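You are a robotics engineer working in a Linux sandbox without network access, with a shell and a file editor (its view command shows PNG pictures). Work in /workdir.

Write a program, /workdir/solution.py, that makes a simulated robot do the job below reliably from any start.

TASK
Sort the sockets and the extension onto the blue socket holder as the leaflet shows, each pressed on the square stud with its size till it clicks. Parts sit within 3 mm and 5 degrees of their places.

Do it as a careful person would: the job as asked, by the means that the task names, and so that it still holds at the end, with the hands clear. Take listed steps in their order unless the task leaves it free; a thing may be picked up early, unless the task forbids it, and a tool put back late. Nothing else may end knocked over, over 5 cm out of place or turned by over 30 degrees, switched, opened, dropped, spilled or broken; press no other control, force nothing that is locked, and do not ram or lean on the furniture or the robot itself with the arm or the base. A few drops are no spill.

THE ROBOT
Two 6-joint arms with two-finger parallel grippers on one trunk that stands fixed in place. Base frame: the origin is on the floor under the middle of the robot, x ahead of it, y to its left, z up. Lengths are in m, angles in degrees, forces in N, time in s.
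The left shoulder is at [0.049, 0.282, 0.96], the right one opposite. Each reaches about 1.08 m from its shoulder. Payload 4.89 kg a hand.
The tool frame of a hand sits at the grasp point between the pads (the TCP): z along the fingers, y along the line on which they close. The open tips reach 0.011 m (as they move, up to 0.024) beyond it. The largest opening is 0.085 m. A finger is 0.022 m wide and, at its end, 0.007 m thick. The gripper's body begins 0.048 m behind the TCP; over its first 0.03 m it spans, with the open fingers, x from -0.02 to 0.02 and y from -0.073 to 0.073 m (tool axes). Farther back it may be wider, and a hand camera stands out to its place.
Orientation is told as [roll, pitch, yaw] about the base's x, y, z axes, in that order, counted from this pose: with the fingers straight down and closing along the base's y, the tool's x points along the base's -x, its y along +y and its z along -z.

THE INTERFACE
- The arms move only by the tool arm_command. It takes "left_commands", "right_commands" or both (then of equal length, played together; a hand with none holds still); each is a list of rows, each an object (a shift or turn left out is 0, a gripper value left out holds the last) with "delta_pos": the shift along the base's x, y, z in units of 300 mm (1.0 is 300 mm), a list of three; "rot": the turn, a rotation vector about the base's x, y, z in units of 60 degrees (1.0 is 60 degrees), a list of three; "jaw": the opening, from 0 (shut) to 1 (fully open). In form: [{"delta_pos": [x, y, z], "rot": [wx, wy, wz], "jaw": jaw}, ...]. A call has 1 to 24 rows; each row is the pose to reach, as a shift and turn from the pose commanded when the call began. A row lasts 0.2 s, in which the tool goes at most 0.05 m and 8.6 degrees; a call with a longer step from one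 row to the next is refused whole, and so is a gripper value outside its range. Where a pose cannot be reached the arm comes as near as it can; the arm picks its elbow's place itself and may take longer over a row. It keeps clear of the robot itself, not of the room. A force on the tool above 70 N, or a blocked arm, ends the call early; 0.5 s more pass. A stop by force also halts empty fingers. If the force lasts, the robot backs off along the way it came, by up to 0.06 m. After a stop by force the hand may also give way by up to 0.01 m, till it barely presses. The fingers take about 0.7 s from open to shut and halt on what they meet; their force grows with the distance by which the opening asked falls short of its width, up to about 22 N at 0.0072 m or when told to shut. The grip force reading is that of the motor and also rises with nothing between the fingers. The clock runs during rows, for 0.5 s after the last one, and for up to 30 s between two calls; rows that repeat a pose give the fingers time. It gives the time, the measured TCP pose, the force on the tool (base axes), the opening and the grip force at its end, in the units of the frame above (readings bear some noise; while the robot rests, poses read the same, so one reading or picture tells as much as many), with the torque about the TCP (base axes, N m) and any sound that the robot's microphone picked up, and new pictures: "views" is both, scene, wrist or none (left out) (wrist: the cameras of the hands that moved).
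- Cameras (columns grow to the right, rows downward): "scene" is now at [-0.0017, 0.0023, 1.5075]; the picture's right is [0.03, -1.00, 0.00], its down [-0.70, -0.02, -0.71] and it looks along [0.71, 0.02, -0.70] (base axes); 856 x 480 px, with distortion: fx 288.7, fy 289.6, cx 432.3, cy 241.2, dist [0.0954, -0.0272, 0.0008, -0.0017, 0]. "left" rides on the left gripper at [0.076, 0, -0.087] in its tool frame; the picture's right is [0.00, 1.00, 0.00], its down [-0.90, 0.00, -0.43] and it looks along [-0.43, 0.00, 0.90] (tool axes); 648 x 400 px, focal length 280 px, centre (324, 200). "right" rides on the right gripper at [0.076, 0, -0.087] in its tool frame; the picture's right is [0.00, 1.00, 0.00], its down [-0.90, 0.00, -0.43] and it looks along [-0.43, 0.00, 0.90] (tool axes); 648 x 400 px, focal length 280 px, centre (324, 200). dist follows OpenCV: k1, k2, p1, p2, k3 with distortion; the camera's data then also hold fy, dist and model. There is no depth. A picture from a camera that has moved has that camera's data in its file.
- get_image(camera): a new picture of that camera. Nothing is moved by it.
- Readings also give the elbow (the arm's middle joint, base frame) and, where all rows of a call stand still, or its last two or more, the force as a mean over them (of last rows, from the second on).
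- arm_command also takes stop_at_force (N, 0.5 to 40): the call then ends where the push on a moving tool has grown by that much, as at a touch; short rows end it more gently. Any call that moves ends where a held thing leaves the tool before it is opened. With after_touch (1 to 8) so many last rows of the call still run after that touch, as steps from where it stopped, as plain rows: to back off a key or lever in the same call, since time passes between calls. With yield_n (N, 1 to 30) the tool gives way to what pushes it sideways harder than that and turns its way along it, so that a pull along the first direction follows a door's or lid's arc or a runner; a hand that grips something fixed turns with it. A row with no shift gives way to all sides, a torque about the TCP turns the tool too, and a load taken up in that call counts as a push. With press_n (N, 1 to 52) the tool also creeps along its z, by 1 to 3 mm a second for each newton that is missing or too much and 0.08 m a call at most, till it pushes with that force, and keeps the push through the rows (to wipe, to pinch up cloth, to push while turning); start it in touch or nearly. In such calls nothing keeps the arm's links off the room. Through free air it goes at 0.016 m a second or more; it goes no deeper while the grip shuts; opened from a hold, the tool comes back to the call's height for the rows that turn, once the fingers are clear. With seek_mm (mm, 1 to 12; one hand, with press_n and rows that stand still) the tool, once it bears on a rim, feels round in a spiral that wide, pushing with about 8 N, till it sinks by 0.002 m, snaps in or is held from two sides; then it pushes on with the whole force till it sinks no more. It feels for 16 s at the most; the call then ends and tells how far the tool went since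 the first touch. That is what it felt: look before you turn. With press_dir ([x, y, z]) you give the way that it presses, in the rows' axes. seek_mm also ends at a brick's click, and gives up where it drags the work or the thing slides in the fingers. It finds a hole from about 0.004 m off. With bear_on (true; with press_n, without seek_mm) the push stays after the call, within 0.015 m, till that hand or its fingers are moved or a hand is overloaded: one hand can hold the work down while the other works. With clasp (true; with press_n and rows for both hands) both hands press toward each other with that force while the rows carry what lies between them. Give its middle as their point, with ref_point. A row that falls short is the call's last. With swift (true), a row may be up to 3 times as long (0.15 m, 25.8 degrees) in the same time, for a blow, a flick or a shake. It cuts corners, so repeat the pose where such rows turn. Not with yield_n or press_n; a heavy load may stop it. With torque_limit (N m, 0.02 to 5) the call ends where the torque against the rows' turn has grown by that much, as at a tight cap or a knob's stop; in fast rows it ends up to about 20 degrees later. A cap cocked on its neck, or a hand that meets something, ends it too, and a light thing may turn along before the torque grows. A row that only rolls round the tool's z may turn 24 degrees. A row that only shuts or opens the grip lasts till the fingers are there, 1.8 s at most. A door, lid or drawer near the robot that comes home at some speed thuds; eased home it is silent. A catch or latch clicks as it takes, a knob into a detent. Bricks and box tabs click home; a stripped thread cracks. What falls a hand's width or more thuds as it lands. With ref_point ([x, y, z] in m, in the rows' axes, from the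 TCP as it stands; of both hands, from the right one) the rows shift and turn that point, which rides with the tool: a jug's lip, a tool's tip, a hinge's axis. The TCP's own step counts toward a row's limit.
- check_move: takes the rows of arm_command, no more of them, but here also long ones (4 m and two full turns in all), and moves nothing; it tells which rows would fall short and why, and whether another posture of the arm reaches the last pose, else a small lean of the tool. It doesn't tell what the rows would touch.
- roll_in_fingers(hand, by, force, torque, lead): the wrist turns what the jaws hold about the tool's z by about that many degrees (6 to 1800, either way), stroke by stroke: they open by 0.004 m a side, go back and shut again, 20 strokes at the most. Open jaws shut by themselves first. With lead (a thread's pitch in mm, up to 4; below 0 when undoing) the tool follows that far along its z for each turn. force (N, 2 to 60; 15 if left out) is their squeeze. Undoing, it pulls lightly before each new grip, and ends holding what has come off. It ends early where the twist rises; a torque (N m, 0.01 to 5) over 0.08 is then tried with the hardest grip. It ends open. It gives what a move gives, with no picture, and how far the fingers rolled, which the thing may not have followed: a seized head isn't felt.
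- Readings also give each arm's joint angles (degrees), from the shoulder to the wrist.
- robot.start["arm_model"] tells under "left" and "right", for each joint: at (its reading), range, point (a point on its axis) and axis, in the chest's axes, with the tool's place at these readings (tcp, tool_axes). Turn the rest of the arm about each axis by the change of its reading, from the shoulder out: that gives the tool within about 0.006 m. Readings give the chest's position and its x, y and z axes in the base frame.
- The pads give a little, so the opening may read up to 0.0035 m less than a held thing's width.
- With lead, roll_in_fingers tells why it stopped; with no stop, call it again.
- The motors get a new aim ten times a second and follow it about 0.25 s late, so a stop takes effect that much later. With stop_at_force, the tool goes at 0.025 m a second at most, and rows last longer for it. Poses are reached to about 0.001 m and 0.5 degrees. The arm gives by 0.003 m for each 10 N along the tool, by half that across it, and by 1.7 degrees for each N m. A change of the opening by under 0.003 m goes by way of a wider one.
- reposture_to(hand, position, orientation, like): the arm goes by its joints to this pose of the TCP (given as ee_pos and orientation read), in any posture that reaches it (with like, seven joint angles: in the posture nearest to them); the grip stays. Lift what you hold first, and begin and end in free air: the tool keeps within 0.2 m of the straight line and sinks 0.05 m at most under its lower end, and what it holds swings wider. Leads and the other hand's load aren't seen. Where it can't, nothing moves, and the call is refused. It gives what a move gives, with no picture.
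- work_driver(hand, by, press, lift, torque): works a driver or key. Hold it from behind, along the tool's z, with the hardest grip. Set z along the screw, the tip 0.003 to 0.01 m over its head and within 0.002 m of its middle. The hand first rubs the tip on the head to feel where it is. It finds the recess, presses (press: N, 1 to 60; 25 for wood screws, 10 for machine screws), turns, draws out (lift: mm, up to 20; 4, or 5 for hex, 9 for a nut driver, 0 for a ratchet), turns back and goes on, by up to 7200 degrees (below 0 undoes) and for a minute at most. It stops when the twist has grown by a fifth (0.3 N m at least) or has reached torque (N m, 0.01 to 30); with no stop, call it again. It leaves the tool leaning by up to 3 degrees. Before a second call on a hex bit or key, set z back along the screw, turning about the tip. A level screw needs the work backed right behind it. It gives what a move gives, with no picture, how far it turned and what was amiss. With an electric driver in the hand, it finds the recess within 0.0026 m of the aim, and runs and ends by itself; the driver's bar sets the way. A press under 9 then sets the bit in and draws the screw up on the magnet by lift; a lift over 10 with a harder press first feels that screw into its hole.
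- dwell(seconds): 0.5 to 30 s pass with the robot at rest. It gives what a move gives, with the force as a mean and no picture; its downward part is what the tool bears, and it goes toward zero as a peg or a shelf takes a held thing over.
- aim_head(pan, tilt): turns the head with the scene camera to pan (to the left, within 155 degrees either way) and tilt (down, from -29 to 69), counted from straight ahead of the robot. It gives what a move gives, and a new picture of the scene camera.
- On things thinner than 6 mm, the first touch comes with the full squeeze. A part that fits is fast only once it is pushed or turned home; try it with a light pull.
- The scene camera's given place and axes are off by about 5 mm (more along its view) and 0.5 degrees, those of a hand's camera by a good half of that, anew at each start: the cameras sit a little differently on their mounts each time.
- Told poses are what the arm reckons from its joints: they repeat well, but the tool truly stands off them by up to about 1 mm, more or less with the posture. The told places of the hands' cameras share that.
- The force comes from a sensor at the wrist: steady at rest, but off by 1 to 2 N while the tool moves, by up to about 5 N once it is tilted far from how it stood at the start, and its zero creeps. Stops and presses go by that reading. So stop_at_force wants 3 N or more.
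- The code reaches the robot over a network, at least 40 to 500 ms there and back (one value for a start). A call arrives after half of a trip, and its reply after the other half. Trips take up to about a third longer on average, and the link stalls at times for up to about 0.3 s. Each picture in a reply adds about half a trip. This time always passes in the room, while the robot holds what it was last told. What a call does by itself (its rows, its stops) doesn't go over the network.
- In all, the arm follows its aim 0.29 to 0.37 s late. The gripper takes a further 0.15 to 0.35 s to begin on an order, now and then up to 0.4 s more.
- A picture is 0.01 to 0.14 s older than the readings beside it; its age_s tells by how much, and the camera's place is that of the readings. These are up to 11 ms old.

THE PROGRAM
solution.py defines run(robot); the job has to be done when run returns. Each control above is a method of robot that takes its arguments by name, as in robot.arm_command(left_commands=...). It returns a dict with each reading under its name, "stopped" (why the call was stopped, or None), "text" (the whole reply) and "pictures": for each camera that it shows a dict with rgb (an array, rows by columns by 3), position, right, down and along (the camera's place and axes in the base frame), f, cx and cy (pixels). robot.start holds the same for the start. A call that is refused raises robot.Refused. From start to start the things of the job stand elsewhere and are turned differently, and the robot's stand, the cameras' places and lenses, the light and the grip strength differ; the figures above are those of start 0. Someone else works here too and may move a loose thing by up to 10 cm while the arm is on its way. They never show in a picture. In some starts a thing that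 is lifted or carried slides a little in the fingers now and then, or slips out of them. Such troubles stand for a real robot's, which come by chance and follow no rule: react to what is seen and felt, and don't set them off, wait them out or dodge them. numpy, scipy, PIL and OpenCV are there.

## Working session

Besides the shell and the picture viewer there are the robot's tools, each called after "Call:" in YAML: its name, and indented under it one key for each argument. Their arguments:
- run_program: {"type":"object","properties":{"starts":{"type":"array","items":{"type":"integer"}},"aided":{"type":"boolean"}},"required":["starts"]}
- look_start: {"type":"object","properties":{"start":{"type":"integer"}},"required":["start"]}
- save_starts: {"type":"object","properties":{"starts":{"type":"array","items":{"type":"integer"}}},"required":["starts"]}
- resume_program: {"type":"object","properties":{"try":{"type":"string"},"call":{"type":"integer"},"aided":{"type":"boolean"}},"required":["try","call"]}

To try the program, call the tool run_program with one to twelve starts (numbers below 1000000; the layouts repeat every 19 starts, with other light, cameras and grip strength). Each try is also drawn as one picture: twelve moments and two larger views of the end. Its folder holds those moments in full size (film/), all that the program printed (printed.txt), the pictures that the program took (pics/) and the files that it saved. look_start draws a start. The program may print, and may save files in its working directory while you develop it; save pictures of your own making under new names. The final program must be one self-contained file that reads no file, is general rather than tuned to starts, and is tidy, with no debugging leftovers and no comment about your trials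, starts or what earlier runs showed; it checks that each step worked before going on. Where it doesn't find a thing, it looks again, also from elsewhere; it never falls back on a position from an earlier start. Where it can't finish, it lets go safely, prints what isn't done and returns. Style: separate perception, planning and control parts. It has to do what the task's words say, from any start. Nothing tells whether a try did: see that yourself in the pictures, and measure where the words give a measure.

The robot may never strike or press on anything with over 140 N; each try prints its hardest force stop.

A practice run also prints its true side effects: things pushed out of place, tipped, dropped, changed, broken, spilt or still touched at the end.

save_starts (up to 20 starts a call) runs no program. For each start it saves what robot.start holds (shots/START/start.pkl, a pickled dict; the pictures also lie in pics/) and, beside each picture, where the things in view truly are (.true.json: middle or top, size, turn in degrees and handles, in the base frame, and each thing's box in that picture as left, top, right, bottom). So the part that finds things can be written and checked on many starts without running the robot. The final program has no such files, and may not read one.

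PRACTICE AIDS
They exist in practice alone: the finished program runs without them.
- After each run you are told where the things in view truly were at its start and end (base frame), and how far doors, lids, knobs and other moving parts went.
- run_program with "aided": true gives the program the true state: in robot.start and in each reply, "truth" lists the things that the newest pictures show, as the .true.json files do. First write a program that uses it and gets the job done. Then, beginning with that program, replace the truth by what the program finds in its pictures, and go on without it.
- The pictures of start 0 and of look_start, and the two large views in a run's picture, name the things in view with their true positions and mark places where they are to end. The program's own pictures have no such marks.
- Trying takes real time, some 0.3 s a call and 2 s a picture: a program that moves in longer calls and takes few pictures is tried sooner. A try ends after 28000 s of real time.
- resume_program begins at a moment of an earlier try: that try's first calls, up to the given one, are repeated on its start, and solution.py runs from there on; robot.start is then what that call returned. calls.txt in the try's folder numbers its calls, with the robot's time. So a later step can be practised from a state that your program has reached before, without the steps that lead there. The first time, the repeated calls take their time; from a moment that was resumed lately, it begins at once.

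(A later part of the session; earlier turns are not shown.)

```bash
cd /workdir && cat src/50_arm.py src/60_job.py dev.py
```

```text
# ======================================================================================
# Control
# ======================================================================================

class Trouble(Exception):
    """A step didn't work out."""


class Arm:
    """One arm: keeps the commanded pose and turns paths into rows."""
    ROW_STEP, ROW_TURN, MOST_ROWS = 0.040, 8.0, 24

    def __init__(self, robot, side):
        self.robot, self.side = robot, side
        self.reply = robot.start
        self.opening = FULL_OPENING
        self.mount = np.zeros(6)
        self.pose = Pose(np.zeros(3))
        self.pose = self.measured_pose()

    def reading(self, name):
        return np.array(self.reply[f"{self.side}_{name}"], float)

    @property
    def width(self):
        return float(self.reading("gripper_width"))

    @property
    def axes(self):
        turn = Rotation.from_euler("xyz", self.reading("orientation"), degrees=True)
        return turn.as_matrix() @ FINGERS_DOWN

    @property
    def heard(self):
        return str(self.reply.get("heard") or "")

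    def measured_pose(self):
        axes = self.axes
        yaw = self.pose.yaw + wrap(heading(axes[:, 1]) - 90 - self.pose.yaw)
        return Pose(self.reading("ee_pos"), yaw, np.degrees(np.arctan2(axes[:, 2] @ spokes(yaw), -axes[2, 2])))

    def point(self, in_tool):
        """Where a point that rides with the tool is now."""
        return self.reading("ee_pos") + self.axes @ in_tool

    def look(self):
        self.reply = {**self.reply, **self.robot.get_image(camera=self.side)}
        return View(self.reply["pictures"][self.side], self.mount, self.width)

    def send(self, poses, **options):
        """Play these poses as one call; tell whether it ran to its end."""
        rows = [{"delta_pos": ((p.at - self.pose.at) / 0.3).tolist(),
                 "rot": (Rotation.from_matrix(p.axes @ self.pose.axes.T).as_rotvec(degrees=True) / 60).tolist(),
                 "jaw": float(self.opening / FULL_OPENING)} for p in poses]
        self.reply = self.robot.arm_command(**{f"{self.side}_commands": rows}, **options)
        self.pose = poses[-1]
        return not self.reply["stopped"]

    def rows_along(self, path, step):
        """Poses for the rows along a path, eased at both ends of each leg."""
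        poses, last = [], self.pose
        for goal in path:
            turn = np.hypot(goal.yaw - last.yaw, goal.tilt - last.tilt)
            span = max(np.linalg.norm(goal.at - last.at) / step, turn / self.ROW_TURN)
            if span > 1e-3:
                speeds = np.array([0.5] + [1.0] * int(np.ceil(span - 1)) + [0.5])
                poses += [last.toward(goal, share) for share in np.cumsum(speeds) / speeds.sum()]
            last = goal
        return poses + [last]

    def move(self, *path, step=ROW_STEP):
        """Follow a path through free air."""
        poses = self.rows_along(path, step)
        while poses:
            count = min(len(poses), self.MOST_ROWS)
            while abs(poses[count - 1].yaw - self.pose.yaw) > 160:
                count -= 1
            if not self.send(poses[:count]):
                self.pose = self.measured_pose()
                raise Trouble(f"the {self.side} arm was {self.reply['stopped']}")
            poses = poses[count:]
        real = self.measured_pose()
        miss = np.linalg.norm(real.at - self.pose.at)
        if miss > 0.002 or np.hypot(real.yaw - self.pose.yaw, real.tilt - self.pose.tilt) > 1.2:
            self.pose = real
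        if miss > 0.02:
            raise Trouble(f"the {self.side} arm fell short")

    def set_opening(self, opening):
        self.opening = opening
        self.send([self.pose] * 2)

    def lower(self, z, force, step=0.005):
        """Go straight down to this height or till the push has grown by force; tell whether it touched."""
        while self.pose.at[2] > z + 1e-4:
            count = int(min(np.ceil((self.pose.at[2] - z) / step), self.MOST_ROWS))
            goal = self.pose.at_height(max(z, self.pose.at[2] - count * step))
            if not self.send([self.pose.toward(goal, (i + 1) / count) for i in range(count)], stop_at_force=force):
                self.pose = goal.at_height(self.reading("ee_pos")[2])
                return True
        return False

    def seek(self):
        """Feel round for the hole while bearing down lightly."""
        self.send([self.pose] * 3, press_n=10, seek_mm=3.5, press_dir=[0.0, 0.0, -1.0])
        self.pose = self.measured_pose()

    def settle(self, goal, in_tool):
        """Put a point that rides with the tool exactly where it is in the pose goal.

        The joints have some play, so the tool comes in the same way each time and is corrected by its readings.
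        """
        target, aim = goal.at + goal.axes @ in_tool, goal
        for _ in range(3):
            lead = replace(aim.shifted((0.0, 0.0015, 0.006)), yaw=aim.yaw - 1)
            self.move(lead, aim, step=0.01)
            miss = target - self.point(in_tool)
            if np.hypot(*miss[:2]) < 0.0003:
                break
            aim = self.pose.shifted(miss)


# ======================================================================================
# The job
# ======================================================================================

class Job:
    ATTEMPTS = 5
    ENTERED = 0.0033         # a foot this far below a stud's top has slipped over it

    def __init__(self, robot):
        self.robot = robot
        self.arms = {side: Arm(robot, side) for side in SIDES}
        self.working = None
        self.bench = None

    # ---- getting about ----------------------------------------------------------------

    @staticmethod
    def parking(arm):
        return Pose(np.array([0.42, 0.52 if arm.side == "left" else -0.52, 1.05]))

    def go(self, arm, goal):
        """Take a hand to a pose over the bench, with the other one out of the way."""
        if self.working not in (None, arm):
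            self.park()
        self.working = arm
        arm.move(*route(self.bench, arm.side, arm.pose, goal, max(arm.opening, arm.width)))

    def park(self):
        if self.working:
            self.go(self.working, self.parking(self.working))
        self.working = None

    def look_from(self, arm, place, height, yaw=0.0, tilt=15.0):
        arm.opening = FULL_OPENING
        pose = Pose(np.array([place[0], place[1], self.bench.height + height]), yaw, tilt)
        self.go(arm, within_reach(self.bench, arm.side, pose))
        return arm.look()

    def nearer_arm(self, place):
        return self.arms["left" if place[1] > 0 else "right"]

    # ---- looking ----------------------------------------------------------------------

    def find_bench(self):
        """Find the holder and the leaflets with the head's camera."""
        self.park()
        for pan, tilt in ((0, 45), (15, 52), (-15, 52), (0, 35)):
            view = View(self.robot.aim_head(pan=pan, tilt=tilt)["pictures"]["scene"])
            holder = find_holder(view, np.arange(*BENCH_HEIGHTS, 0.02))
            if holder:
                self.bench = Bench(holder, find_leaflets(view, holder.foot[2]))
                if self.bench.leaflets:
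                    break
        if self.bench is None:
            raise Trouble("the holder isn't to be seen")
        return view

    def calibrate(self, arm):
        """Find how a hand's camera sits, from views of the holder at several turns of the hand."""
        for _ in range(3):
            views = [self.look_from(arm, self.bench.holder.foot - (0.05, 0, 0), 0.22, tilt=25)]
            guess = find_holder(views[0], self.bench.height + np.arange(-0.03, 0.031, 0.01))
            if guess is None:
                self.find_bench()
                continue
            self.bench.holder = guess
            views += [self.look_from(arm, guess.foot, 0.15, yaw, tilt) for yaw, tilt in ((-55, 0), (0, -8), (55, 0))]
            holder, mount = fit_holder(views, guess, reaches=(10, 8, 5, 3, 2, 2), calibrate=True)
            if holder:
                self.bench.holder, arm.mount = holder, mount
                return
        raise Trouble(f"the {arm.side} hand's camera doesn't make the holder out")

    def survey(self, arm, yaw=0.0):
        """Views of this hand's half of the bench."""
        sign = 1 if arm.side == "left" else -1
        stops = ((0.05, 0.11), (-0.10, 0.11), (-0.26, 0.11), (-0.26, 0.33), (-0.10, 0.33), (0.05, 0.33))
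        views = [self.look_from(arm, self.bench.holder.foot + (dx, sign * dy, 0), 0.19, yaw) for dx, dy in stops]
        return [Tints(view, self.bench.height) for view in views]

    def note_parts(self, looks, kinds):
        """Put on the map those of these kinds that the views show; gives the others."""
        bench = self.bench
        grid = level_grid(*[np.arange(low, high, 0.003) for low, high in WORK_AREA], bench.height).reshape(-1, 3)
        grid = grid[bench.off_holder(grid) > 0.005]
        places = [(score, kind, foot) for kind in kinds for score, foot in find_part(looks, kind, grid)]
        missing = list(kinds)
        for kind in kinds:
            bench.loose.pop(kind, None)
        for score, kind, foot in sorted(places, key=lambda place: -place[0]):
            free = all(np.linalg.norm(foot - part.foot) > 0.018 for part in bench.loose.values())
            if kind in missing and free and score > 0.33:
                bench.loose[kind] = Frame(foot)
                bench.known_wood.append(foot)
                missing.remove(kind)
        return missing

    def search(self, kind, near):
        """Look for a part round the place where it was, then all over the bench."""
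        looks = []
        if near is not None:
            for shift, yaw in (((-0.06, 0, 0), 0), ((0, 0.07, 0), -35), ((0, -0.07, 0), 35), ((-0.16, 0, 0), 0)):
                looks.append(Tints(self.look_from(self.nearer_arm(near), near + shift, 0.19, yaw), self.bench.height))
            if not self.note_parts(looks, [kind]):
                return
        for yaw in (0, 45, -45):
            for arm in self.arms.values():
                looks += self.survey(arm, yaw)
            if not self.note_parts(looks, [kind]):
                return
        raise Trouble("it isn't to be seen standing on the bench")

    def track_holder(self, view, held=()):
        """Bring the holder's place up to date from a hand's view; tell whether that worked."""
        bench = self.bench
        holder, _ = fit_holder([view], bench.holder, [*held, *bench.outlines()])
        if holder is None:
            guess = find_holder(view, [bench.height], held)
            if guess:
                holder, _ = fit_holder([view], guess, [*held, *replace(bench, holder=guess).outlines()], (10, 8, 5, 3, 2))
        if holder:
            bench.holder = holder
        return holder is not None

    def watch_grip(self, arm, view, grip):
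        """The grip as this view shows it now."""
        if arm.width < grip.width - 0.005:
            raise Trouble("it slipped out of the fingers")
        tool = arm.measured_pose()
        closing = spokes(tool.yaw + 90)
        expected = Frame(arm.point(grip.foot), tool.yaw - grip.twist, (grip.tilt - tool.tilt) * closing)
        part = measure_held(view, grip.kind, expected, closing)
        if part is None:
            return grip
        return replace(grip, foot=(part.foot - tool.at) @ arm.axes, tilt=tool.tilt + part.lean @ closing,
                       twist=grip.twist + wrap(expected.yaw - part.yaw, 360 / grip.kind.corners))

    # ---- one part ---------------------------------------------------------------------

    def hover(self, kind):
        """Go over a loose part and measure it; gives the plan for it."""
        bench = self.bench
        if kind not in bench.loose:
            self.search(kind, None)
        for turn in (0, 0, 40, -40):
            plan = plan_part(bench, kind)
            if plan is None:
                raise Trouble("no hand gets at it")
            arm, guess = self.arms[plan.side], bench.loose[kind]
            arm.opening = plan.grip.width + 0.03
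            pose = plan.grip.pose(guess.foot, np.clip(plan.yaw, -60, 60) + turn).at_height(bench.height + LOOK_HEIGHT)
            self.go(arm, within_reach(bench, arm.side, pose))
            view = arm.look()
            part = measure_standing(view, kind, guess)
            if part and band_shows(Tints(view, bench.height), kind, part):
                bench.loose[kind] = part
                plan = plan_part(bench, kind, [arm.side])
                if plan:
                    return plan
            else:
                self.search(kind, guess.foot)
        raise Trouble("it can't be made out from close by")

    def pick(self, arm, plan):
        """Take a part from the bench; gives the grip as it came out."""
        kind, part = plan.grip.kind, self.bench.loose[plan.grip.kind]
        goal = plan.grip.pose(part.foot, plan.yaw)
        arm.opening = plan.grip.width + PICK_PLAY
        above = goal.at_height(self.bench.height + LOOK_HEIGHT)
        arm.move(above)
        arm.settle(above, plan.grip.foot)
        if arm.lower(goal.at[2], force=6):
            raise Trouble("the fingers met something on their way down")
        part = measure_standing(arm.look(), kind, part, 0.004)
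        if part is None:
            raise Trouble("it isn't between the fingers")
        arm.set_opening(0.0)
        if abs(arm.width - plan.grip.width) > 0.003:
            arm.set_opening(plan.grip.width + PICK_PLAY)
            raise Trouble("the fingers didn't close on it")
        tool = arm.measured_pose()
        foot = (part.foot - tool.at) @ arm.axes * (1, 0, 1)
        return self.watch_grip(arm, arm.look(), replace(plan.grip, foot=foot, tilt=tool.tilt, twist=tool.yaw - part.yaw))

    def lift(self, arm):
        arm.move(arm.pose.at_height(max(arm.pose.at[2], self.bench.height + CARRY_HEIGHT)), step=0.025)

    def release(self, arm, grip, play):
        arm.set_opening(grip.width + play)
        self.lift(arm)

    def put_down(self, arm, grip, spot, yaw):
        """Stand a held part on the bench."""
        self.go(arm, grip.pose(spot, yaw).at_height(self.bench.height + CARRY_HEIGHT))
        grip = self.watch_grip(arm, arm.look(), grip)
        goal = grip.pose(spot, yaw)
        arm.move(goal.at_height(arm.pose.at[2]))
        if not arm.lower(goal.at[2] + 0.006, force=6):
            arm.lower(goal.at[2] - 0.006, force=4, step=0.001)
        self.bench.loose[grip.kind] = Frame(arm.point(grip.foot), arm.pose.yaw - grip.twist)
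        self.release(arm, grip, PICK_PLAY)

    def held_outline(self, arm, grip):
        return [cylinder(arm.point(grip.foot), grip.kind.radius + 0.002, 0, grip.kind.height)]

    def over_stud(self, grip, yaw, gap):
        return grip.pose(self.bench.seat(grip.kind).foot + (STUD_TOP - SEAT + gap) * UP, yaw)

    def bring(self, arm, grip):
        """Carry a part over its stud, wherever the holder is by now; gives the grip and the yaws to try."""
        bench = self.bench
        for back in (0, 0, 0.08, 0.16, 0):
            yaws, cost = trial_yaws(seating_costs(bench, grip)[arm.side], grip.twist + bench.holder.yaw, grip.kind.corners)
            if cost > 100:
                break
            before = bench.seat(grip.kind).foot
            self.go(arm, self.over_stud(grip, yaws[len(yaws) // 2], 0).at_height(bench.height + CARRY_HEIGHT).shifted((-back, 0, 0)))
            view = arm.look()
            grip = self.watch_grip(arm, view, grip)
            if self.track_holder(view, self.held_outline(arm, grip)):
                if np.linalg.norm(bench.seat(grip.kind).foot - before) < 0.008:
                    return grip, yaws
        return grip, []

    def try_on(self, arm, grip, yaw, seek):
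        """Lower a part on its stud at about this yaw; gives the grip and how deep the foot went."""
        bench = self.bench

        def aligned():
            return yaw + wrap(grip.twist + bench.holder.yaw - yaw, 30 if grip.kind.corners == 6 else 90)

        start = self.over_stud(grip, aligned(), 0.009)
        arm.move(start.at_height(arm.pose.at[2]))
        if arm.lower(start.at[2], force=6):
            raise Trouble("the hand met something over the holder")
        view = arm.look()
        grip = self.watch_grip(arm, view, grip)
        holder, _ = fit_holder([view], bench.holder, [*self.held_outline(arm, grip), *bench.outlines()], (6, 4, 2, 2))
        bench.holder = holder or bench.holder
        arm.settle(self.over_stud(grip, aligned(), 0.003), grip.foot)
        top = bench.height + STUD_TOP
        arm.lower(arm.pose.at[2] - 0.009, force=5, step=0.001)
        if seek and top - arm.point(grip.foot)[2] < self.ENTERED:
            arm.seek()
        return grip, top - arm.point(grip.foot)[2]

    def press_home(self, arm, grip):
        """Push a part that sits on its stud down till it clicks."""
        for force in (22, 32, 40):
            if "snap" in arm.heard or "click" in arm.heard:
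                return
            arm.lower(arm.pose.at[2] + self.bench.height + SEAT - arm.point(grip.foot)[2] - 0.012, force, step=0.0015)

    def seat(self, arm, grip):
        """Put a held part on its stud and let go; gives the grip if the part is still in the hand."""
        grip, yaws = self.bring(arm, grip)
        for seek in (False, True):
            for yaw in yaws[1:2] + yaws[:1] + yaws[2:]:
                grip, depth = self.try_on(arm, grip, yaw, seek)
                if depth > self.ENTERED:
                    self.press_home(arm, grip)
                    self.release(arm, grip, RELEASE_PLAY)
                    return None
                self.lift(arm)
        return grip

    def check_seated(self, arm, kind):
        view = arm.look()
        self.track_holder(view)
        seat = self.bench.seat(kind)
        part = measure_standing(view, kind, seat)
        return part is not None and np.linalg.norm(part.foot - seat.foot) < 0.003

    def handle(self, kind):
        """One go at a part: from the bench to its stud, or to a better spot."""
        plan = self.hover(kind)
        arm, home = self.arms[plan.side], self.bench.loose[kind].foot
        grip = self.pick(arm, plan)
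        del self.bench.loose[kind]
        self.lift(arm)
        if plan.spot is not None:
            self.put_down(arm, grip, plan.spot, plan.spot_yaw)
            return
        grip = self.seat(arm, grip)
        if grip:
            self.put_down(arm, grip, home, plan.yaw)
            raise Trouble("it didn't go on its stud")
        self.bench.seated.append(kind)
        if not self.check_seated(arm, kind):
            print(kind.name, "does not look seated")

    def run(self):
        for arm in self.arms.values():
            arm.move(arm.pose.at_height(max(arm.pose.at[2], 1.05)), self.parking(arm))
        head_view = self.find_bench()
        looks = []
        for arm in self.arms.values():
            self.calibrate(arm)
            self.bench.leaflets = find_leaflets(head_view, self.bench.height) or self.bench.leaflets
            looks += self.survey(arm)
        self.note_parts(looks, LEAFLET_ORDER)
        for kind in LEAFLET_ORDER:
            for _ in range(self.ATTEMPTS):
                try:
                    self.handle(kind)
                except Trouble as trouble:
                    print(f"{kind.name}: {trouble}")
                    self.lift(self.working)
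                if kind in self.bench.seated:
                    break
        self.park()


def run(robot):
    Job(robot).run()


# ---- development logging (not part of the final program) ----
import pickle as _pickle, time as _time, traceback as _tb
np.set_printoptions(precision=1, suppress=True, linewidth=200)
_LOG=[]; _S={'n':0,'pics':0}
def _p(*a):
    line=' '.join(str(x) for x in a).replace('np.float64','').replace('np.int64','').replace('array','')
    _LOG.append(f"[{_S['n']}] "+line)
_print=print
def print(*a): _p('!!',*a); _print(*a)
class _Robot:
    def __init__(s,r): s._r=r; s.start=r.start; s.Refused=r.Refused; s.truth={}
    def __getattr__(s,name):
        f=getattr(s._r,name)
        def g(**k):
            out=f(**k); _S['n']+=1
            if out.get('heard') and out['heard']!='snap': _p('HEARD',out['heard'])
            if out.get('stopped') and 'as much as was asked' not in out['stopped']: _p('STOP',out['stopped'])
            return out
        return g
def _wrap(obj,name,after):
    f=obj[name] if isinstance(obj,dict) else getattr(obj,name)
    def g(*a,**k):
        r=f(*a,**k); after(r,*a,**k); return r
    if isinstance(obj,dict): obj[name]=g
    else: setattr(obj,name,g)
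_G=globals()
_wrap(_G,'fit_holder',lambda r,v,g,*a,**k:_p('   holder',r[0] and (r[0].foot*1e3,round(r[0].yaw,2)),fit_holder.info[:3],*((r[1][:3]*1e3,np.degrees(r[1][3:])) if k.get('calibrate') else ())))
_wrap(_G,'find_holder',lambda r,*a,**k:_p('   find_holder',r and (r.foot*1e3,r.yaw),getattr(find_holder,'info',0)))
_wrap(_G,'measure_standing',lambda r,v,k,g,*a:_p('   standing',r and ((r.foot-g.foot)*1e3,round(wrap(r.yaw-g.yaw,360/k.corners),1)),round(measure_standing.info,2)))
_wrap(Job,'watch_grip',lambda r,s,arm,v,g:_p('   grip',r.foot*1e3,round(r.tilt,1),round(r.twist,1),'q',round(measure_held.info,2),'w',arm.width,'CHANGED' if np.linalg.norm(r.foot-g.foot)>.0015 else ''))
_wrap(Job,'hover',lambda r,s,k:_p(k.name,'plan',r.side,'tilt',r.grip.tilt,'yaw',r.yaw,'foot',r.grip.foot*1e3,'cost',round(r.cost,1),'spot',r.spot,'at',s.bench.loose[k].foot*1e3))
_wrap(Job,'try_on',lambda r,s,arm,g,yaw,seek:_p('  TRY',round(arm.pose.yaw,1),'seek' if seek else '','depth',round(r[1]*1e3,1),'off',(arm.point(r[0].foot)-s.bench.seat(g.kind).foot)[:2]*1e3))
_wrap(Job,'press_home',lambda r,s,arm,g:_p('  PRESS',arm.heard,(arm.point(g.foot)-s.bench.seat(g.kind).foot)*1e3))
_wrap(Job,'note_parts',lambda r,s,l,k:_p('  note_parts missing',[x.name for x in r],[(x.name[-9:],s.bench.loose[x].foot[:2]*1e3) for x in k if x in s.bench.loose and len(k)<3]))
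_wrap(Arm,'settle',lambda r,s,g,t:_p('   settle',(s.point(t)-g.at-g.axes@t)*1e3))
_run=run
def run(robot):
    t0=_time.time()
    try: _run(_Robot(robot))
    except Exception: _p(_tb.format_exc()); _print(_tb.format_exc()[-600:])
    open('dev.txt','w').write('\n'.join(_LOG)+'\n')
    _print('snaps',sum('PRESS snap' in l for l in _LOG),'tries',sum('TRY' in l for l in _LOG),'seeks',sum('seek depth' in l for l in _LOG),'real',round(_time.time()-t0))
```

```bash
cd /workdir && cat runs/013_start23/dev.txt | cut -c1-170 | head -230
```

```text
[3]    find_holder (([696.,  52., 740.]), (-93.0)) (0.56, ([0.2, 1. ]))
[5]    find_holder (([696.,  48., 740.]), (-93.0)) (0.61, ([-0.1,  1. ]))
[11]    holder (([693.5,  45.9, 739.5]), (-92.27)) (966, 1046, 0.11) [-2.1 -1.9  0.1] [ 0.1 -0.1 -0.2]
[26]    find_holder (([688. ,  44. , 749.5]), (-90.0)) (0.59, ([0.4, 0.9]))
[32]    holder (([694.7,  46.7, 741.7]), (-92.27)) (961, 1013, 0.1) [ 2.3 -0.8  8.5] [ 0.4 -0.4 -0.2]
[44]   note_parts missing [] []
[47]    standing (([ 0.7, -0.7, -1.9]), (-9.8)) 0.9
[47] deep socket 13 plan left tilt 0 yaw -5.0 foot [ 0.   0.  58.3] cost 0.1 spot None at [494.7 245.3 739.7]
[50]    settle [-0.2  0.1  0.4]
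[52]    standing (([-0.2,  0.3,  0.2]), (1.2)) 0.76
[54]    grip [-0.1 -0.7 58. ] 0.4 -55.8 q 0.86 w 0.0227 
[57]    grip [-0.1 -0.3 58.2] 0.5 -56.0 q 0.79 w 0.0227 
[57]    holder (([693.5,  45.9, 739.7]), (-92.25)) (280, 297, 0.14)
[60]    grip [-0.3 -0.1 58.7] 0.4 -56.2 q 0.83 w 0.0227 
[60]    holder (([693.7,  46. , 739.5]), (-92.23)) (192, 192, 0.11)
[62]    settle [-0.3 -0.   0.5]
[63]   TRY 1.5  depth 1.0 off [-0.6 -0.1]
[67]    grip [-0.9 -0.1 58.2] 0.3 -55.9 q 0.83 w 0.0227 
[67]    holder (([693.7,  46.1, 739.7]), (-92.25)) (236, 244, 0.08)
[70]    settle [-0.1 -0.1 -0.6]
[71]   TRY -28.2  depth 4.6 off [-0.   0.4]
[72]   PRESS snap [ 0.6  0.5 -1.6]
[75]    holder (([693.7,  46. , 739.7]), (-92.26)) (264, 282, 0.12)
[75]    standing (([ 0.3, -0.4, -0.4]), (-0.9)) 0.83
[77]    standing (([-0.1, -1.1, -2. ]), (-9.2)) 0.93
[77] deep socket 17 plan left tilt 0 yaw 5.0 foot [ 0.   0.  58.1] cost 0.5 spot None at [560.9 -87.1 739.7]
[79]    settle [-0.1 -0.1 -0. ]
[81]    standing (([-0.1,  0.1, -0.2]), (0.1)) 0.88
[83]    grip [-0.2 -0.8 57.9] 0.1 -46.5 q 0.9 w 0.0253 
[86]    grip [ 0.2 -0.5 57.5] 0.2 -46.3 q 0.81 w 0.0253 
[86]    holder (([693.7,  45.8, 739.8]), (-92.27)) (196, 205, 0.08)
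[89]    grip [ 0.3 -0.2 57.9] 0.3 -46.8 q 0.82 w 0.0253 
[89]    holder (([693.7,  45.6, 739.3]), (-92.25)) (179, 179, 0.05)
[90]    settle [-0.  -0.3 -0. ]
[91]   TRY 41.0  depth 0.4 off [ 0.1 -0.1]
[95]    grip [-0.6 -0.3 57.7] 0.4 -46.7 q 0.83 w 0.0253 
[95]    holder (([693.7,  45.9, 739.6]), (-92.29)) (130, 155, 0.13)
[98]    settle [-0.2  0.1  0.1]
[99]   TRY -78.9  depth 4.2 off [0.  0.3]
[100]   PRESS snap [ 0.1  0.8 -0.9]
[103]    holder (([693.9,  46. , 739.6]), (-92.28)) (185, 229, 0.15)
[103]    standing (([ 0.2, -0.1, -0.4]), (-0.1)) 0.85
[105]    standing (([ 1.2, -0.9, -2.4]), (-12.5)) 0.88
[105] deep socket 19 plan left tilt 0 yaw 5.0 foot [ 0.  0. 58.] cost 0.6 spot None at [573.2 207.1 739.2]
[109]    settle [ 0.3  0.2 -0.2]
[111]    standing (([-0. , -0.1,  0.3]), (0.1)) 0.86
[113]    grip [-0.  -0.8 58.5] 0.2 -42.7 q 0.85 w 0.0275 
[116]    grip [ 0.2 -0.7 58.4] 0.2 -42.7 q 0.85 w 0.0275 
[116]    holder (([693.6,  45.8, 739.5]), (-92.29)) (225, 247, 0.09)
[119]    grip [ 0.2 -0.6 58.1] 0.3 -43.1 q 0.81 w 0.0275 
[119]    holder (([693.8,  45.7, 739.5]), (-92.27)) (198, 205, 0.09)
[120]    settle [ 0.2 -0.   0.4]
[121]   TRY 44.7  depth 0.6 off [ 0.1 -0.2]
[125]    grip [-0.5 -0.2 58.4] 0.3 -43.0 q 0.86 w 0.0275 
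[125]    holder (([693.7,  46.1, 739.6]), (-92.3)) (128, 154, 0.11)
[126]    settle [ 0.1 -0.2 -0. ]
[127]   TRY -75.3  depth 4.2 off [0.3 0. ]
[128]   PRESS snap [ 0.5  0.2 -1. ]
[131]    holder (([693.9,  46.1, 739.6]), (-92.26)) (176, 218, 0.16)
[131]    standing (([ 0.6, -0.3, -0.3]), (0.6)) 0.82
[134]    standing (([ 0. ,  0.4, -0.5]), (16.6)) 0.94
[134] deep socket 21 plan right tilt 0 yaw 5.0 foot [ 0.   0.  57.8] cost 0.7 spot None at [ 797.  -214.6  741.2]
[136]    settle [ 0.1  0.2 -0.1]
[138]    standing (([-0. ,  0. ,  0.6]), (-0.1)) 0.85
[140]    grip [-0.2  0.1 57.6] 0.1 -11.3 q 0.83 w 0.0305 
[143]    grip [-0.   0.2 57.9] 0.2 -11.4 q 0.86 w 0.0305 
[143]    holder (([694.9,  46.6, 741.6]), (-92.3)) (179, 188, 0.06)
[146]    grip [ 0.6 -0.1 57.7] 0.2 -11.2 q 0.83 w 0.0305 
[146]    holder (([694.8,  46.6, 741.5]), (-92.31)) (152, 158, 0.04)
[149]    settle [-0.3  0.1 -0. ]
[150]   TRY -43.5  depth 4.4 off [-0.3  0.2]
[151]   PRESS snap [-0.2  0.2 -0.8]
[154]    holder (([694.5,  46.7, 741.7]), (-92.28)) (175, 183, 0.05)
[154]    standing (([ 0.3,  0.1, -0.1]), (0.8)) 0.93
[157]    standing (([ 1.2,  1.5, -1.7]), (-26.5)) 0.66
[157] extension plan left tilt 0 yaw 10.0 foot [ 0.   0.  60.5] cost 0.7 spot None at [502.2 376.5 740. ]
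[160]    settle [0.1 0.1 0.4]
[162]    standing None 0.52
[162] !! extension: it isn't between the fingers
[165]    standing (([ 0.5,  0.5, -0.4]), (-0.5)) 0.72
[165] extension plan left tilt 0 yaw 10.0 foot [ 0.   0.  60.5] cost 0.7 spot None at [502.7 376.9 739.7]
[168]    settle [-0.1 -0.3  0.3]
[170]    standing None 0.52
[170] !! extension: it isn't between the fingers
[173]    standing (([-0.3,  0.4, -0.2]), (-0.6)) 0.74
[173] extension plan left tilt 0 yaw 5.0 foot [ 0.   0.  60.5] cost 0.7 spot None at [502.5 377.3 739.5]
[177]    settle [-0.4 -0.8 -0.3]
[179]    standing None 0.49
[179] !! extension: it isn't between the fingers
[182]    standing (([ 0. , -0.4,  0.3]), (-0.8)) 0.62
[182] extension plan left tilt 0 yaw 5.0 foot [ 0.   0.  60.5] cost 0.7 spot None at [502.5 377.  739.8]
[185]    settle [-0.   0.2 -0.4]
[187]    standing None 0.54
[187] !! extension: it isn't between the fingers
[190]    standing (([-0. ,  0.2, -0.2]), (1.5)) 0.7
[190] extension plan left tilt 0 yaw 10.0 foot [ 0.   0.  60.5] cost 0.7 spot None at [502.5 377.2 739.6]
[194]    settle [0.6 0.3 0.3]
[196]    standing None 0.51
[196] !! extension: it isn't between the fingers
[200]    standing (([-0.3, -0.4,  0.5]), (-2.2)) 0.83
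[200] socket 10 plan right tilt 0 yaw 0.0 foot [ 0.   0.  31.3] cost 1.2 spot None at [ 577.7 -268.4  742.2]
[203]    settle [-0.2  0.1  0.3]
[205]    standing None 0.25
[205] !! socket 10: it isn't between the fingers
[208]    standing None 0.35
[216]   note_parts missing [] [('socket 10', ([ 562., -316.]))]
[218]    standing (([-0.2, -0.2,  0.3]), (-0.3)) 0.89
[218] socket 10 plan right tilt 0 yaw 0.0 foot [ 0.   0.  31.3] cost 1.2 spot None at [ 561.8 -316.2  742.1]
[220]    settle [ 0.2  0.2 -0. ]
[222]    standing (([-0.4, -0.1, -0.3]), (-0.5)) 0.92
[224]    grip [-0.9  0.4 31.4] -1.1 2.2 q 0.88 w 0.0227 
[227]    grip [ 0.3  0.2 31.1] -0.1 2.2 q 0.85 w 0.0227 
[227]    holder (([694.8,  46.5, 741.8]), (-92.28)) (216, 236, 0.1)
[230]    grip [-0.4  0.5 31.2] -0.5 2.4 q 0.85 w 0.0227 
[230]    holder (([695.1,  47. , 741.7]), (-92.25)) (117, 117, 0.1)
[233]    settle [-0.5  0.2 -0.1]
[234]   TRY 0.1  depth 4.0 off [-0.5 -0.1]
[235]   PRESS snap [ 0.1 -0.1 -1.9]
[238]    holder (([694.9,  46.7, 741.9]), (-92.28)) (217, 236, 0.12)
[238]    standing (([-0.2,  0.1,  0.4]), (-29.0)) 0.88
[241]    standing (([ 0.4, -1.2, -2.1]), (0.9)) 0.93
[241] socket 12 plan left tilt 0 yaw 0.0 foot [ 0.   0.  31.3] cost 0.4 spot None at [485.4 121.8 739.6]
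[243]    settle [-0.1 -0.3  0.5]
[245]    standing (([-0.1,  0. ,  0.1]), (-1.0)) 0.89
[247]    grip [ 0.5 -0.5 31.1] 0.1 -1.3 q 0.83 w 0.0227 
[250]    grip [ 0.4 -0.8 30.8] 0.3 -1.1 q 0.85 w 0.0227 
[250]    holder (([693.7,  45.9, 739.7]), (-92.25)) (214, 241, 0.14)
[254]    grip [-0.4 -0.9 31.4] -0.4 -1.2 q 0.81 w 0.0227 
[254]    holder (([693.5,  45.8, 739.4]), (-92.26)) (120, 140, 0.11)
[257]    settle [ 0.  -0.9  0.4]
[258]   TRY -33.5  depth -0.1 off [ 0.1 -0.4]
[262]    grip [-0.7 -0.9 31.5] -0.4 -1.0 q 0.83 w 0.0227 
[262]    holder (([693.6,  46.1, 739.3]), (-92.26)) (81, 81, 0.08)
[265]    settle [0.1 0.3 0.2]
[266]   TRY -63.3  depth 0.3 off [-0.2  0.1]
[270]    grip [-0.2 -1.3 31.5] -0.7 -1.5 q 0.88 w 0.0227 
[270]    holder (([693.5,  45.8, 739.5]), (-92.29)) (136, 145, 0.13)
[273]    settle [0.6 0.6 0.4]
[274]   TRY -3.8  depth 1.2 off [ 0.1 -0.2]
[278]    grip [-1.2 -0.7 31.9] -0.1 -1.3 q 0.88 w 0.0227 
[278]    holder (([693.7,  46. , 739.6]), (-92.27)) (121, 140, 0.12)
[280]    settle [0.2 0.1 0.8]
[282] STOP stopped in row 3 (left hand): it sank and bears again, or is held from two sides; the commanded pose is now the measured one
[282]   TRY -33.3 seek depth 2.7 off [ 2.6 -1.4]
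[286]    grip [-0.5 -0.3 30.1] 2.3 -10.4 q 0.83 w 0.0225 CHANGED
[286]    holder (([694.8,  45.6, 739.6]), (-92.5)) (81, 81, 0.06)
[289]    settle [-0.5  0.2 -0.2]
[291] STOP stopped in row 3 (left hand): it sank and bears again, or is held from two sides; the commanded pose is now the measured one
[291]   TRY -73.4 seek depth 0.3 off [-1.  -0.1]
[295]    grip [ 0.7 -0.6 29.9] 2.2 -16.2 q 0.75 w 0.0225 
[295]    holder (([694.2,  45.8, 739.4]), (-92.38)) (130, 148, 0.09)
[298]    settle [-0.1 -0.2 -0.1]
[300] STOP stopped in row 3 (left hand): it sank and bears again, or is held from two sides; the commanded pose is now the measured one
[300]   TRY 10.0 seek depth 1.0 off [0.8 0.7]
[303]    grip [ 1.6 -0.9 30.1] 6.0 -10.9 q 0.78 w 0.0225 
[309] !! socket 12: it didn't go on its stud
[312]    standing (([ 0.1, -0.1, -0.1]), (-1.3)) 0.89
[312] socket 12 plan left tilt 0 yaw 5.0 foot [ 0.   0.  31.3] cost 0.4 spot None at [486.3 121.  739.3]
[315]    settle [ 0.2 -0.2 -0.5]
[317]    standing (([-0.5, -0.1,  0.5]), (1.8)) 0.86
[319]    grip [ 0.8 -1.  30.3] 0.5 -6.8 q 0.83 w 0.0227 
[322]    grip [ 0.8 -0.7 30.7] 0.5 -6.8 q 0.81 w 0.0227 
[322]    holder (([693.5,  46.9, 739.3]), (-92.33)) (199, 226, 0.16)
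[325]    grip [-0.3 -1.  30.6] -0.1 -6.8 q 0.83 w 0.0227 
[325]    holder (([693.5,  46.6, 739.7]), (-92.32)) (123, 143, 0.12)
[328]    settle [-0.2  0.3 -0.3]
[329]   TRY -39.1  depth 0.6 off [-0.2  0.3]
[333]    grip [-0.7 -1.1 30.6] 0.0 -6.5 q 0.88 w 0.0227 
[333]    holder (([693.5,  46.9, 739.8]), (-92.29)) (86, 86, 0.07)
[335]    settle [-0.1  0.  -0.1]
[336]   TRY -68.8  depth 0.4 off [-0.3  0.3]
[340]    grip [-0.7 -1.  30.8] -0.6 -6.7 q 0.93 w 0.0227 
[340]    holder (([693.6,  46.7, 739.5]), (-92.32)) (133, 144, 0.1)
[343]    settle [-0.2 -0.2 -0. ]
[344]   TRY -9.1  depth 4.2 off [ 0.2 -0.1]
[345]   PRESS snap [ 1.3 -0.3 -5.9]
[348]    holder (([693.6,  46.7, 739.6]), (-92.34)) (228, 253, 0.13)
[348]    standing (([ 0. , -0. , -0.2]), (-29.5)) 0.93
[351]    standing (([-0.1, -0.2,  0.4]), (20.5)) 0.86
[351] socket 13 plan right tilt 0 yaw -5.0 foot [ 0.   0.  31.3] cost 0.6 spot None at [ 659.9 -239.2  742.1]
[354]    settle [-0.  -0.1 -0.8]
[356]    standing (([-0.2, -0.3, -0.3]), (-0.5)) 0.81
[358]    grip [-0.   0.4 32.4] -0.1 -25.3 q 0.82 w 0.0227 
[361]    grip [-0.7  0.3 33. ] -0.3 -25.0 q 0.86 w 0.0227 
[361]    holder (([694.7,  47.5, 741.8]), (-92.34)) (191, 210, 0.07)
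[364]    grip [-0.9  0.2 33.2] -0.4 -25.0 q 0.83 w 0.0227 
[364]    holder (([694.9,  47.7, 741.6]), (-92.34)) (145, 146, 0.08)
[366]    settle [-0.2  0.   0.5]
[367]   TRY 32.7  depth 0.9 off [ 0.2 -0. ]
[371]    grip [-0.8  0.3 32.8] -0.6 -25.1 q 0.92 w 0.0227 
[371]    holder (([695. ,  47.6, 741.6]), (-92.31)) (155, 159, 0.11)
[373]    settle [ 0.3  0.1 -0.1]
[374]   TRY 2.5  depth 3.7 off [ 0.1 -0.1]
[375]   PRESS snap [ 1.3 -0.  -6.2]
[378]    holder (([694.7,  47.4, 741.7]), (-92.34)) (234, 253, 0.11)
[378]    standing (([-0.2,  0. ,  0.3]), (1.4)) 0.94
[381]    standing (([ 0.5, -1. , -2.2]), (6.4)) 0.97
[381] socket 14 plan left tilt 0 yaw 5.0 foot [ 0.   0.  31.3] cost 0.6 spot None at [476.5  40.  739.5]
[385]    settle [-0.6 -0.3  0.7]
[387]    standing (([ 0.1, -0.3,  0.2]), (0.1)) 0.83
[389]    grip [-0.8 -1.1 31.2] -0.4 -2.5 q 0.83 w 0.0225 
[392]    grip [-0.1 -1.1 31.1] -0.4 -2.6 q 0.89 w 0.0225 
[392]    holder (([693.5,  46.5, 739.4]), (-92.33)) (224, 245, 0.14)
[396]    grip [-0.5 -0.9 31.5] -0.5 -2.6 q 0.82 w 0.0225 
[396]    holder (([693.7,  46.7, 739.4]), (-92.33)) (171, 180, 0.1)
[399]    settle [ 0.8 -0.1  0.5]
[400]   TRY 25.0  depth 1.0 off [0.7 0.2]
[404]    grip [-0.9 -1.6 31.3] -0.9 -2.4 q 0.86 w 0.0225 
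[404]    holder (([693.4,  46.6, 739.4]), (-92.33)) (164, 177, 0.14)
[407]    settle [ 0.3 -0.6 -0.1]
[408]   TRY -4.7  depth 0.9 off [ 0.8 -0.5]
[412]    grip [-0.4 -0.9 31.3] -0.6 -2.6 q 0.83 w 0.0225 
[412]    holder (([693.8,  46.8, 739.4]), (-92.31)) (131, 133, 0.07)
[415]    settle [-0.8  0.3 -0.4]
[416]   TRY 55.1  depth 4.3 off [0.3 0.1]
[417]   PRESS snap [ 0.3  0.2 -4. ]
[420]    holder (([693.4,  46.6, 739.5]), (-92.36)) (198, 227, 0.11)
[420]    standing (([ 0. , -0.1,  0.2]), (-30.0)) 0.83
[423]    standing (([ 0.2, -0.1, -0.4]), (-10.7)) 0.94
[423] socket 17 plan right tilt 0 yaw -15.0 foot [ 0.   0.  32.1] cost 1.3 spot None at [ 528.2 -229.1  741.3]
[427]    settle [0.4 0.3 0. ]
[429]    standing (([-0.1, -0.1,  0.3]), (0.7)) 0.88
[431]    grip [ 0.3  0.3 33.2] -0.4 -65.3 q 0.85 w 0.0253 
[434]    grip [ 0.5  0.2 33.9] -0.3 -65.4 q 0.85 w 0.0253 
[434]    holder (([694.4,  47.4, 741.7]), (-92.38)) (191, 205, 0.08)
[437]    grip [ 0.7  0.2 33. ] -0.1 -65.4 q 0.79 w 0.0253 
[437]    holder (([694.7,  47.3, 741.8]), (-92.39)) (136, 138, 0.09)
[439]    settle [-0.2 -0.2  0.8]
[440]   TRY -37.8  depth 0.5 off [-0.3  0.4]
[444]    grip [ 1.   0.2 32.9] 0.2 -65.4 q 0.81 w 0.0253 
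```

```bash
cd /workdir && cat runs/013_start23/dev.txt | cut -c1-170 | tail -n +231; ls runs/013_start23 runs/013_start23/pics | head -30; head -30 runs/013_start23/calls.txt | cut -c1-250
```

```text
[444]    holder (([694.8,  47.4, 741.9]), (-92.41)) (117, 120, 0.09)
[447]    settle [-0.5  0.2  0. ]
[448]   TRY -67.8  depth 0.7 off [-0.3  0.4]
[452]    grip [ 0.4  0.4 33.3] -0.3 -65.5 q 0.83 w 0.0253 
[452]    holder (([694.7,  47.5, 741.7]), (-92.39)) (136, 141, 0.11)
[455]    settle [-0.1 -0.2 -0.1]
[456]   TRY -7.9  depth 4.7 off [ 0.3 -0.1]
[457]   PRESS snap [ 0.9 -0.1 -5. ]
[460]    holder (([694.5,  47.5, 741.6]), (-92.38)) (232, 252, 0.11)
[460]    standing (([-0.2,  0.1,  0.3]), (-29.9)) 0.89
[462]    standing (([ 2.5, -0. , -0.4]), (4.5)) 0.88
[462] socket 19 plan right tilt 20 yaw 10.0 foot [ 8.6  0.  37.5] cost 4.3 spot None at [538.5  82.  741.3]
[466]    settle [ 0.5  0.1 -0.5]
[468]    standing (([0. , 0.3, 0.1]), (0.3)) 0.88
[470]    grip [ 8.5  0.3 37.7] 19.8 5.5 q 0.83 w 0.0275 
[473]    grip [ 8.2  0.4 37.4] 20.1 5.7 q 0.81 w 0.0275 
[473]    holder (([694.6,  47.6, 741.5]), (-92.32)) (137, 177, 0.12)
[476]    grip [ 7.9  0.4 37.6] 19.8 5.6 q 0.82 w 0.0275 
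[476]    holder (([694.6,  47.6, 741.7]), (-92.39)) (96, 104, 0.09)
[479]    settle [-0.  -0.2  0.3]
[480]   TRY 63.3  depth 1.0 off [-0.1  0.6]
[484]    grip [ 8.3 -0.1 37.4] 19.5 6.2 q 0.67 w 0.0275 
[484]    holder (([694.5,  47.7, 741.8]), (-92.39)) (63, 74, 0.09)
[486]    settle [ 0.1  0.  -0.5]
[487]   TRY -56.2  depth 4.8 off [ 0.1 -0.3]
[488]   PRESS snap [ 0.3 -0.3 -2.1]
[491]    holder (([694.4,  47.8, 741.9]), (-92.39)) (124, 133, 0.05)
[491]    standing (([ 0.2, -0. , -0.3]), (-29.7)) 0.78
[493]    standing (([ 2.3,  0.1, -0.4]), (-18.7)) 0.86
[493] socket 22 plan right tilt 0 yaw 0.0 foot [ 0.   0.  31.7] cost 0.4 spot None at [ 567.3 -155.9  741.3]
[496]    settle [ 0.1  0.1 -0.2]
[498]    standing (([ 0.2,  0.4, -0.1]), (-0.6)) 0.83
[500]    grip [-0.6  0.5 32.7] -0.2 -40.4 q 0.81 w 0.0315 
[503]    grip [-0.1  0.3 32.6] 0.3 -40.4 q 0.79 w 0.0315 
[503]    holder (([693. ,  48.1, 741.6]), (-91.63)) (83, 118, 0.19)
[506]    grip [-0.3  0.2 32.3] 0.0 -40.4 q 0.75 w 0.0315 
[506]    holder (([689.2,  49.5, 741.9]), (-90.16)) (31, 46, 0.46)
[509]    settle [ 1.  -0.2 -0.2]
[510]   TRY 49.4  depth 0.6 off [ 0.5 -0.3]
[514]    grip [ 0.2  0.1 32.8] -0.1 -40.5 q 0.83 w 0.0315 
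[514]    holder (([694.6,  47.5, 741.6]), (-92.37)) (90, 94, 0.08)
[515]    settle [ 0.   0.1 -0.3]
[516]   TRY -72.8  depth 4.5 off [ 0.  -0.2]
[517]   PRESS snap [ 0.   0.2 -4.3]
[520]    holder (([694.6,  47.4, 741.7]), (-92.38)) (115, 123, 0.09)
[520]    standing (([ 0.1,  0.1, -0.3]), (0.3)) 0.85
runs/013_start23:
calls.txt
dev.txt
film
film.png
pics
printed.txt
solution.py

runs/013_start23/pics:
000_left.json
000_left.png
000_right.json
000_right.png
000_scene.json
000_scene.png
004_scene.json
004_scene.png
007_left.json
007_left.png
009_left.json
009_left.png
012_left.json
012_left.png
014_left.json
014_left.png
017_left.json
017_left.png
019_left.json
019_left.png
1 3.1 s arm_command
2 6.4 s arm_command
3 7.6 s aim_head
4 24.5 s arm_command
5 24.6 s get_image
6 28.6 s arm_command
7 28.7 s get_image
8 32.0 s arm_command
9 32.1 s get_image
10 35.5 s arm_command
11 35.6 s get_image
12 50.2 s arm_command
13 50.3 s get_image
14 52.3 s arm_command
15 52.4 s get_image
16 54.6 s arm_command
17 54.7 s get_image
18 57.1 s arm_command
19 57.2 s get_image
20 59.4 s arm_command
21 59.5 s get_image
22 61.4 s arm_command
23 61.5 s get_image
24 64.8 s arm_command
25 69.2 s arm_command
26 69.3 s get_image
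27 73.0 s arm_command
28 73.1 s get_image
29 76.5 s arm_command
30 76.6 s get_image
```

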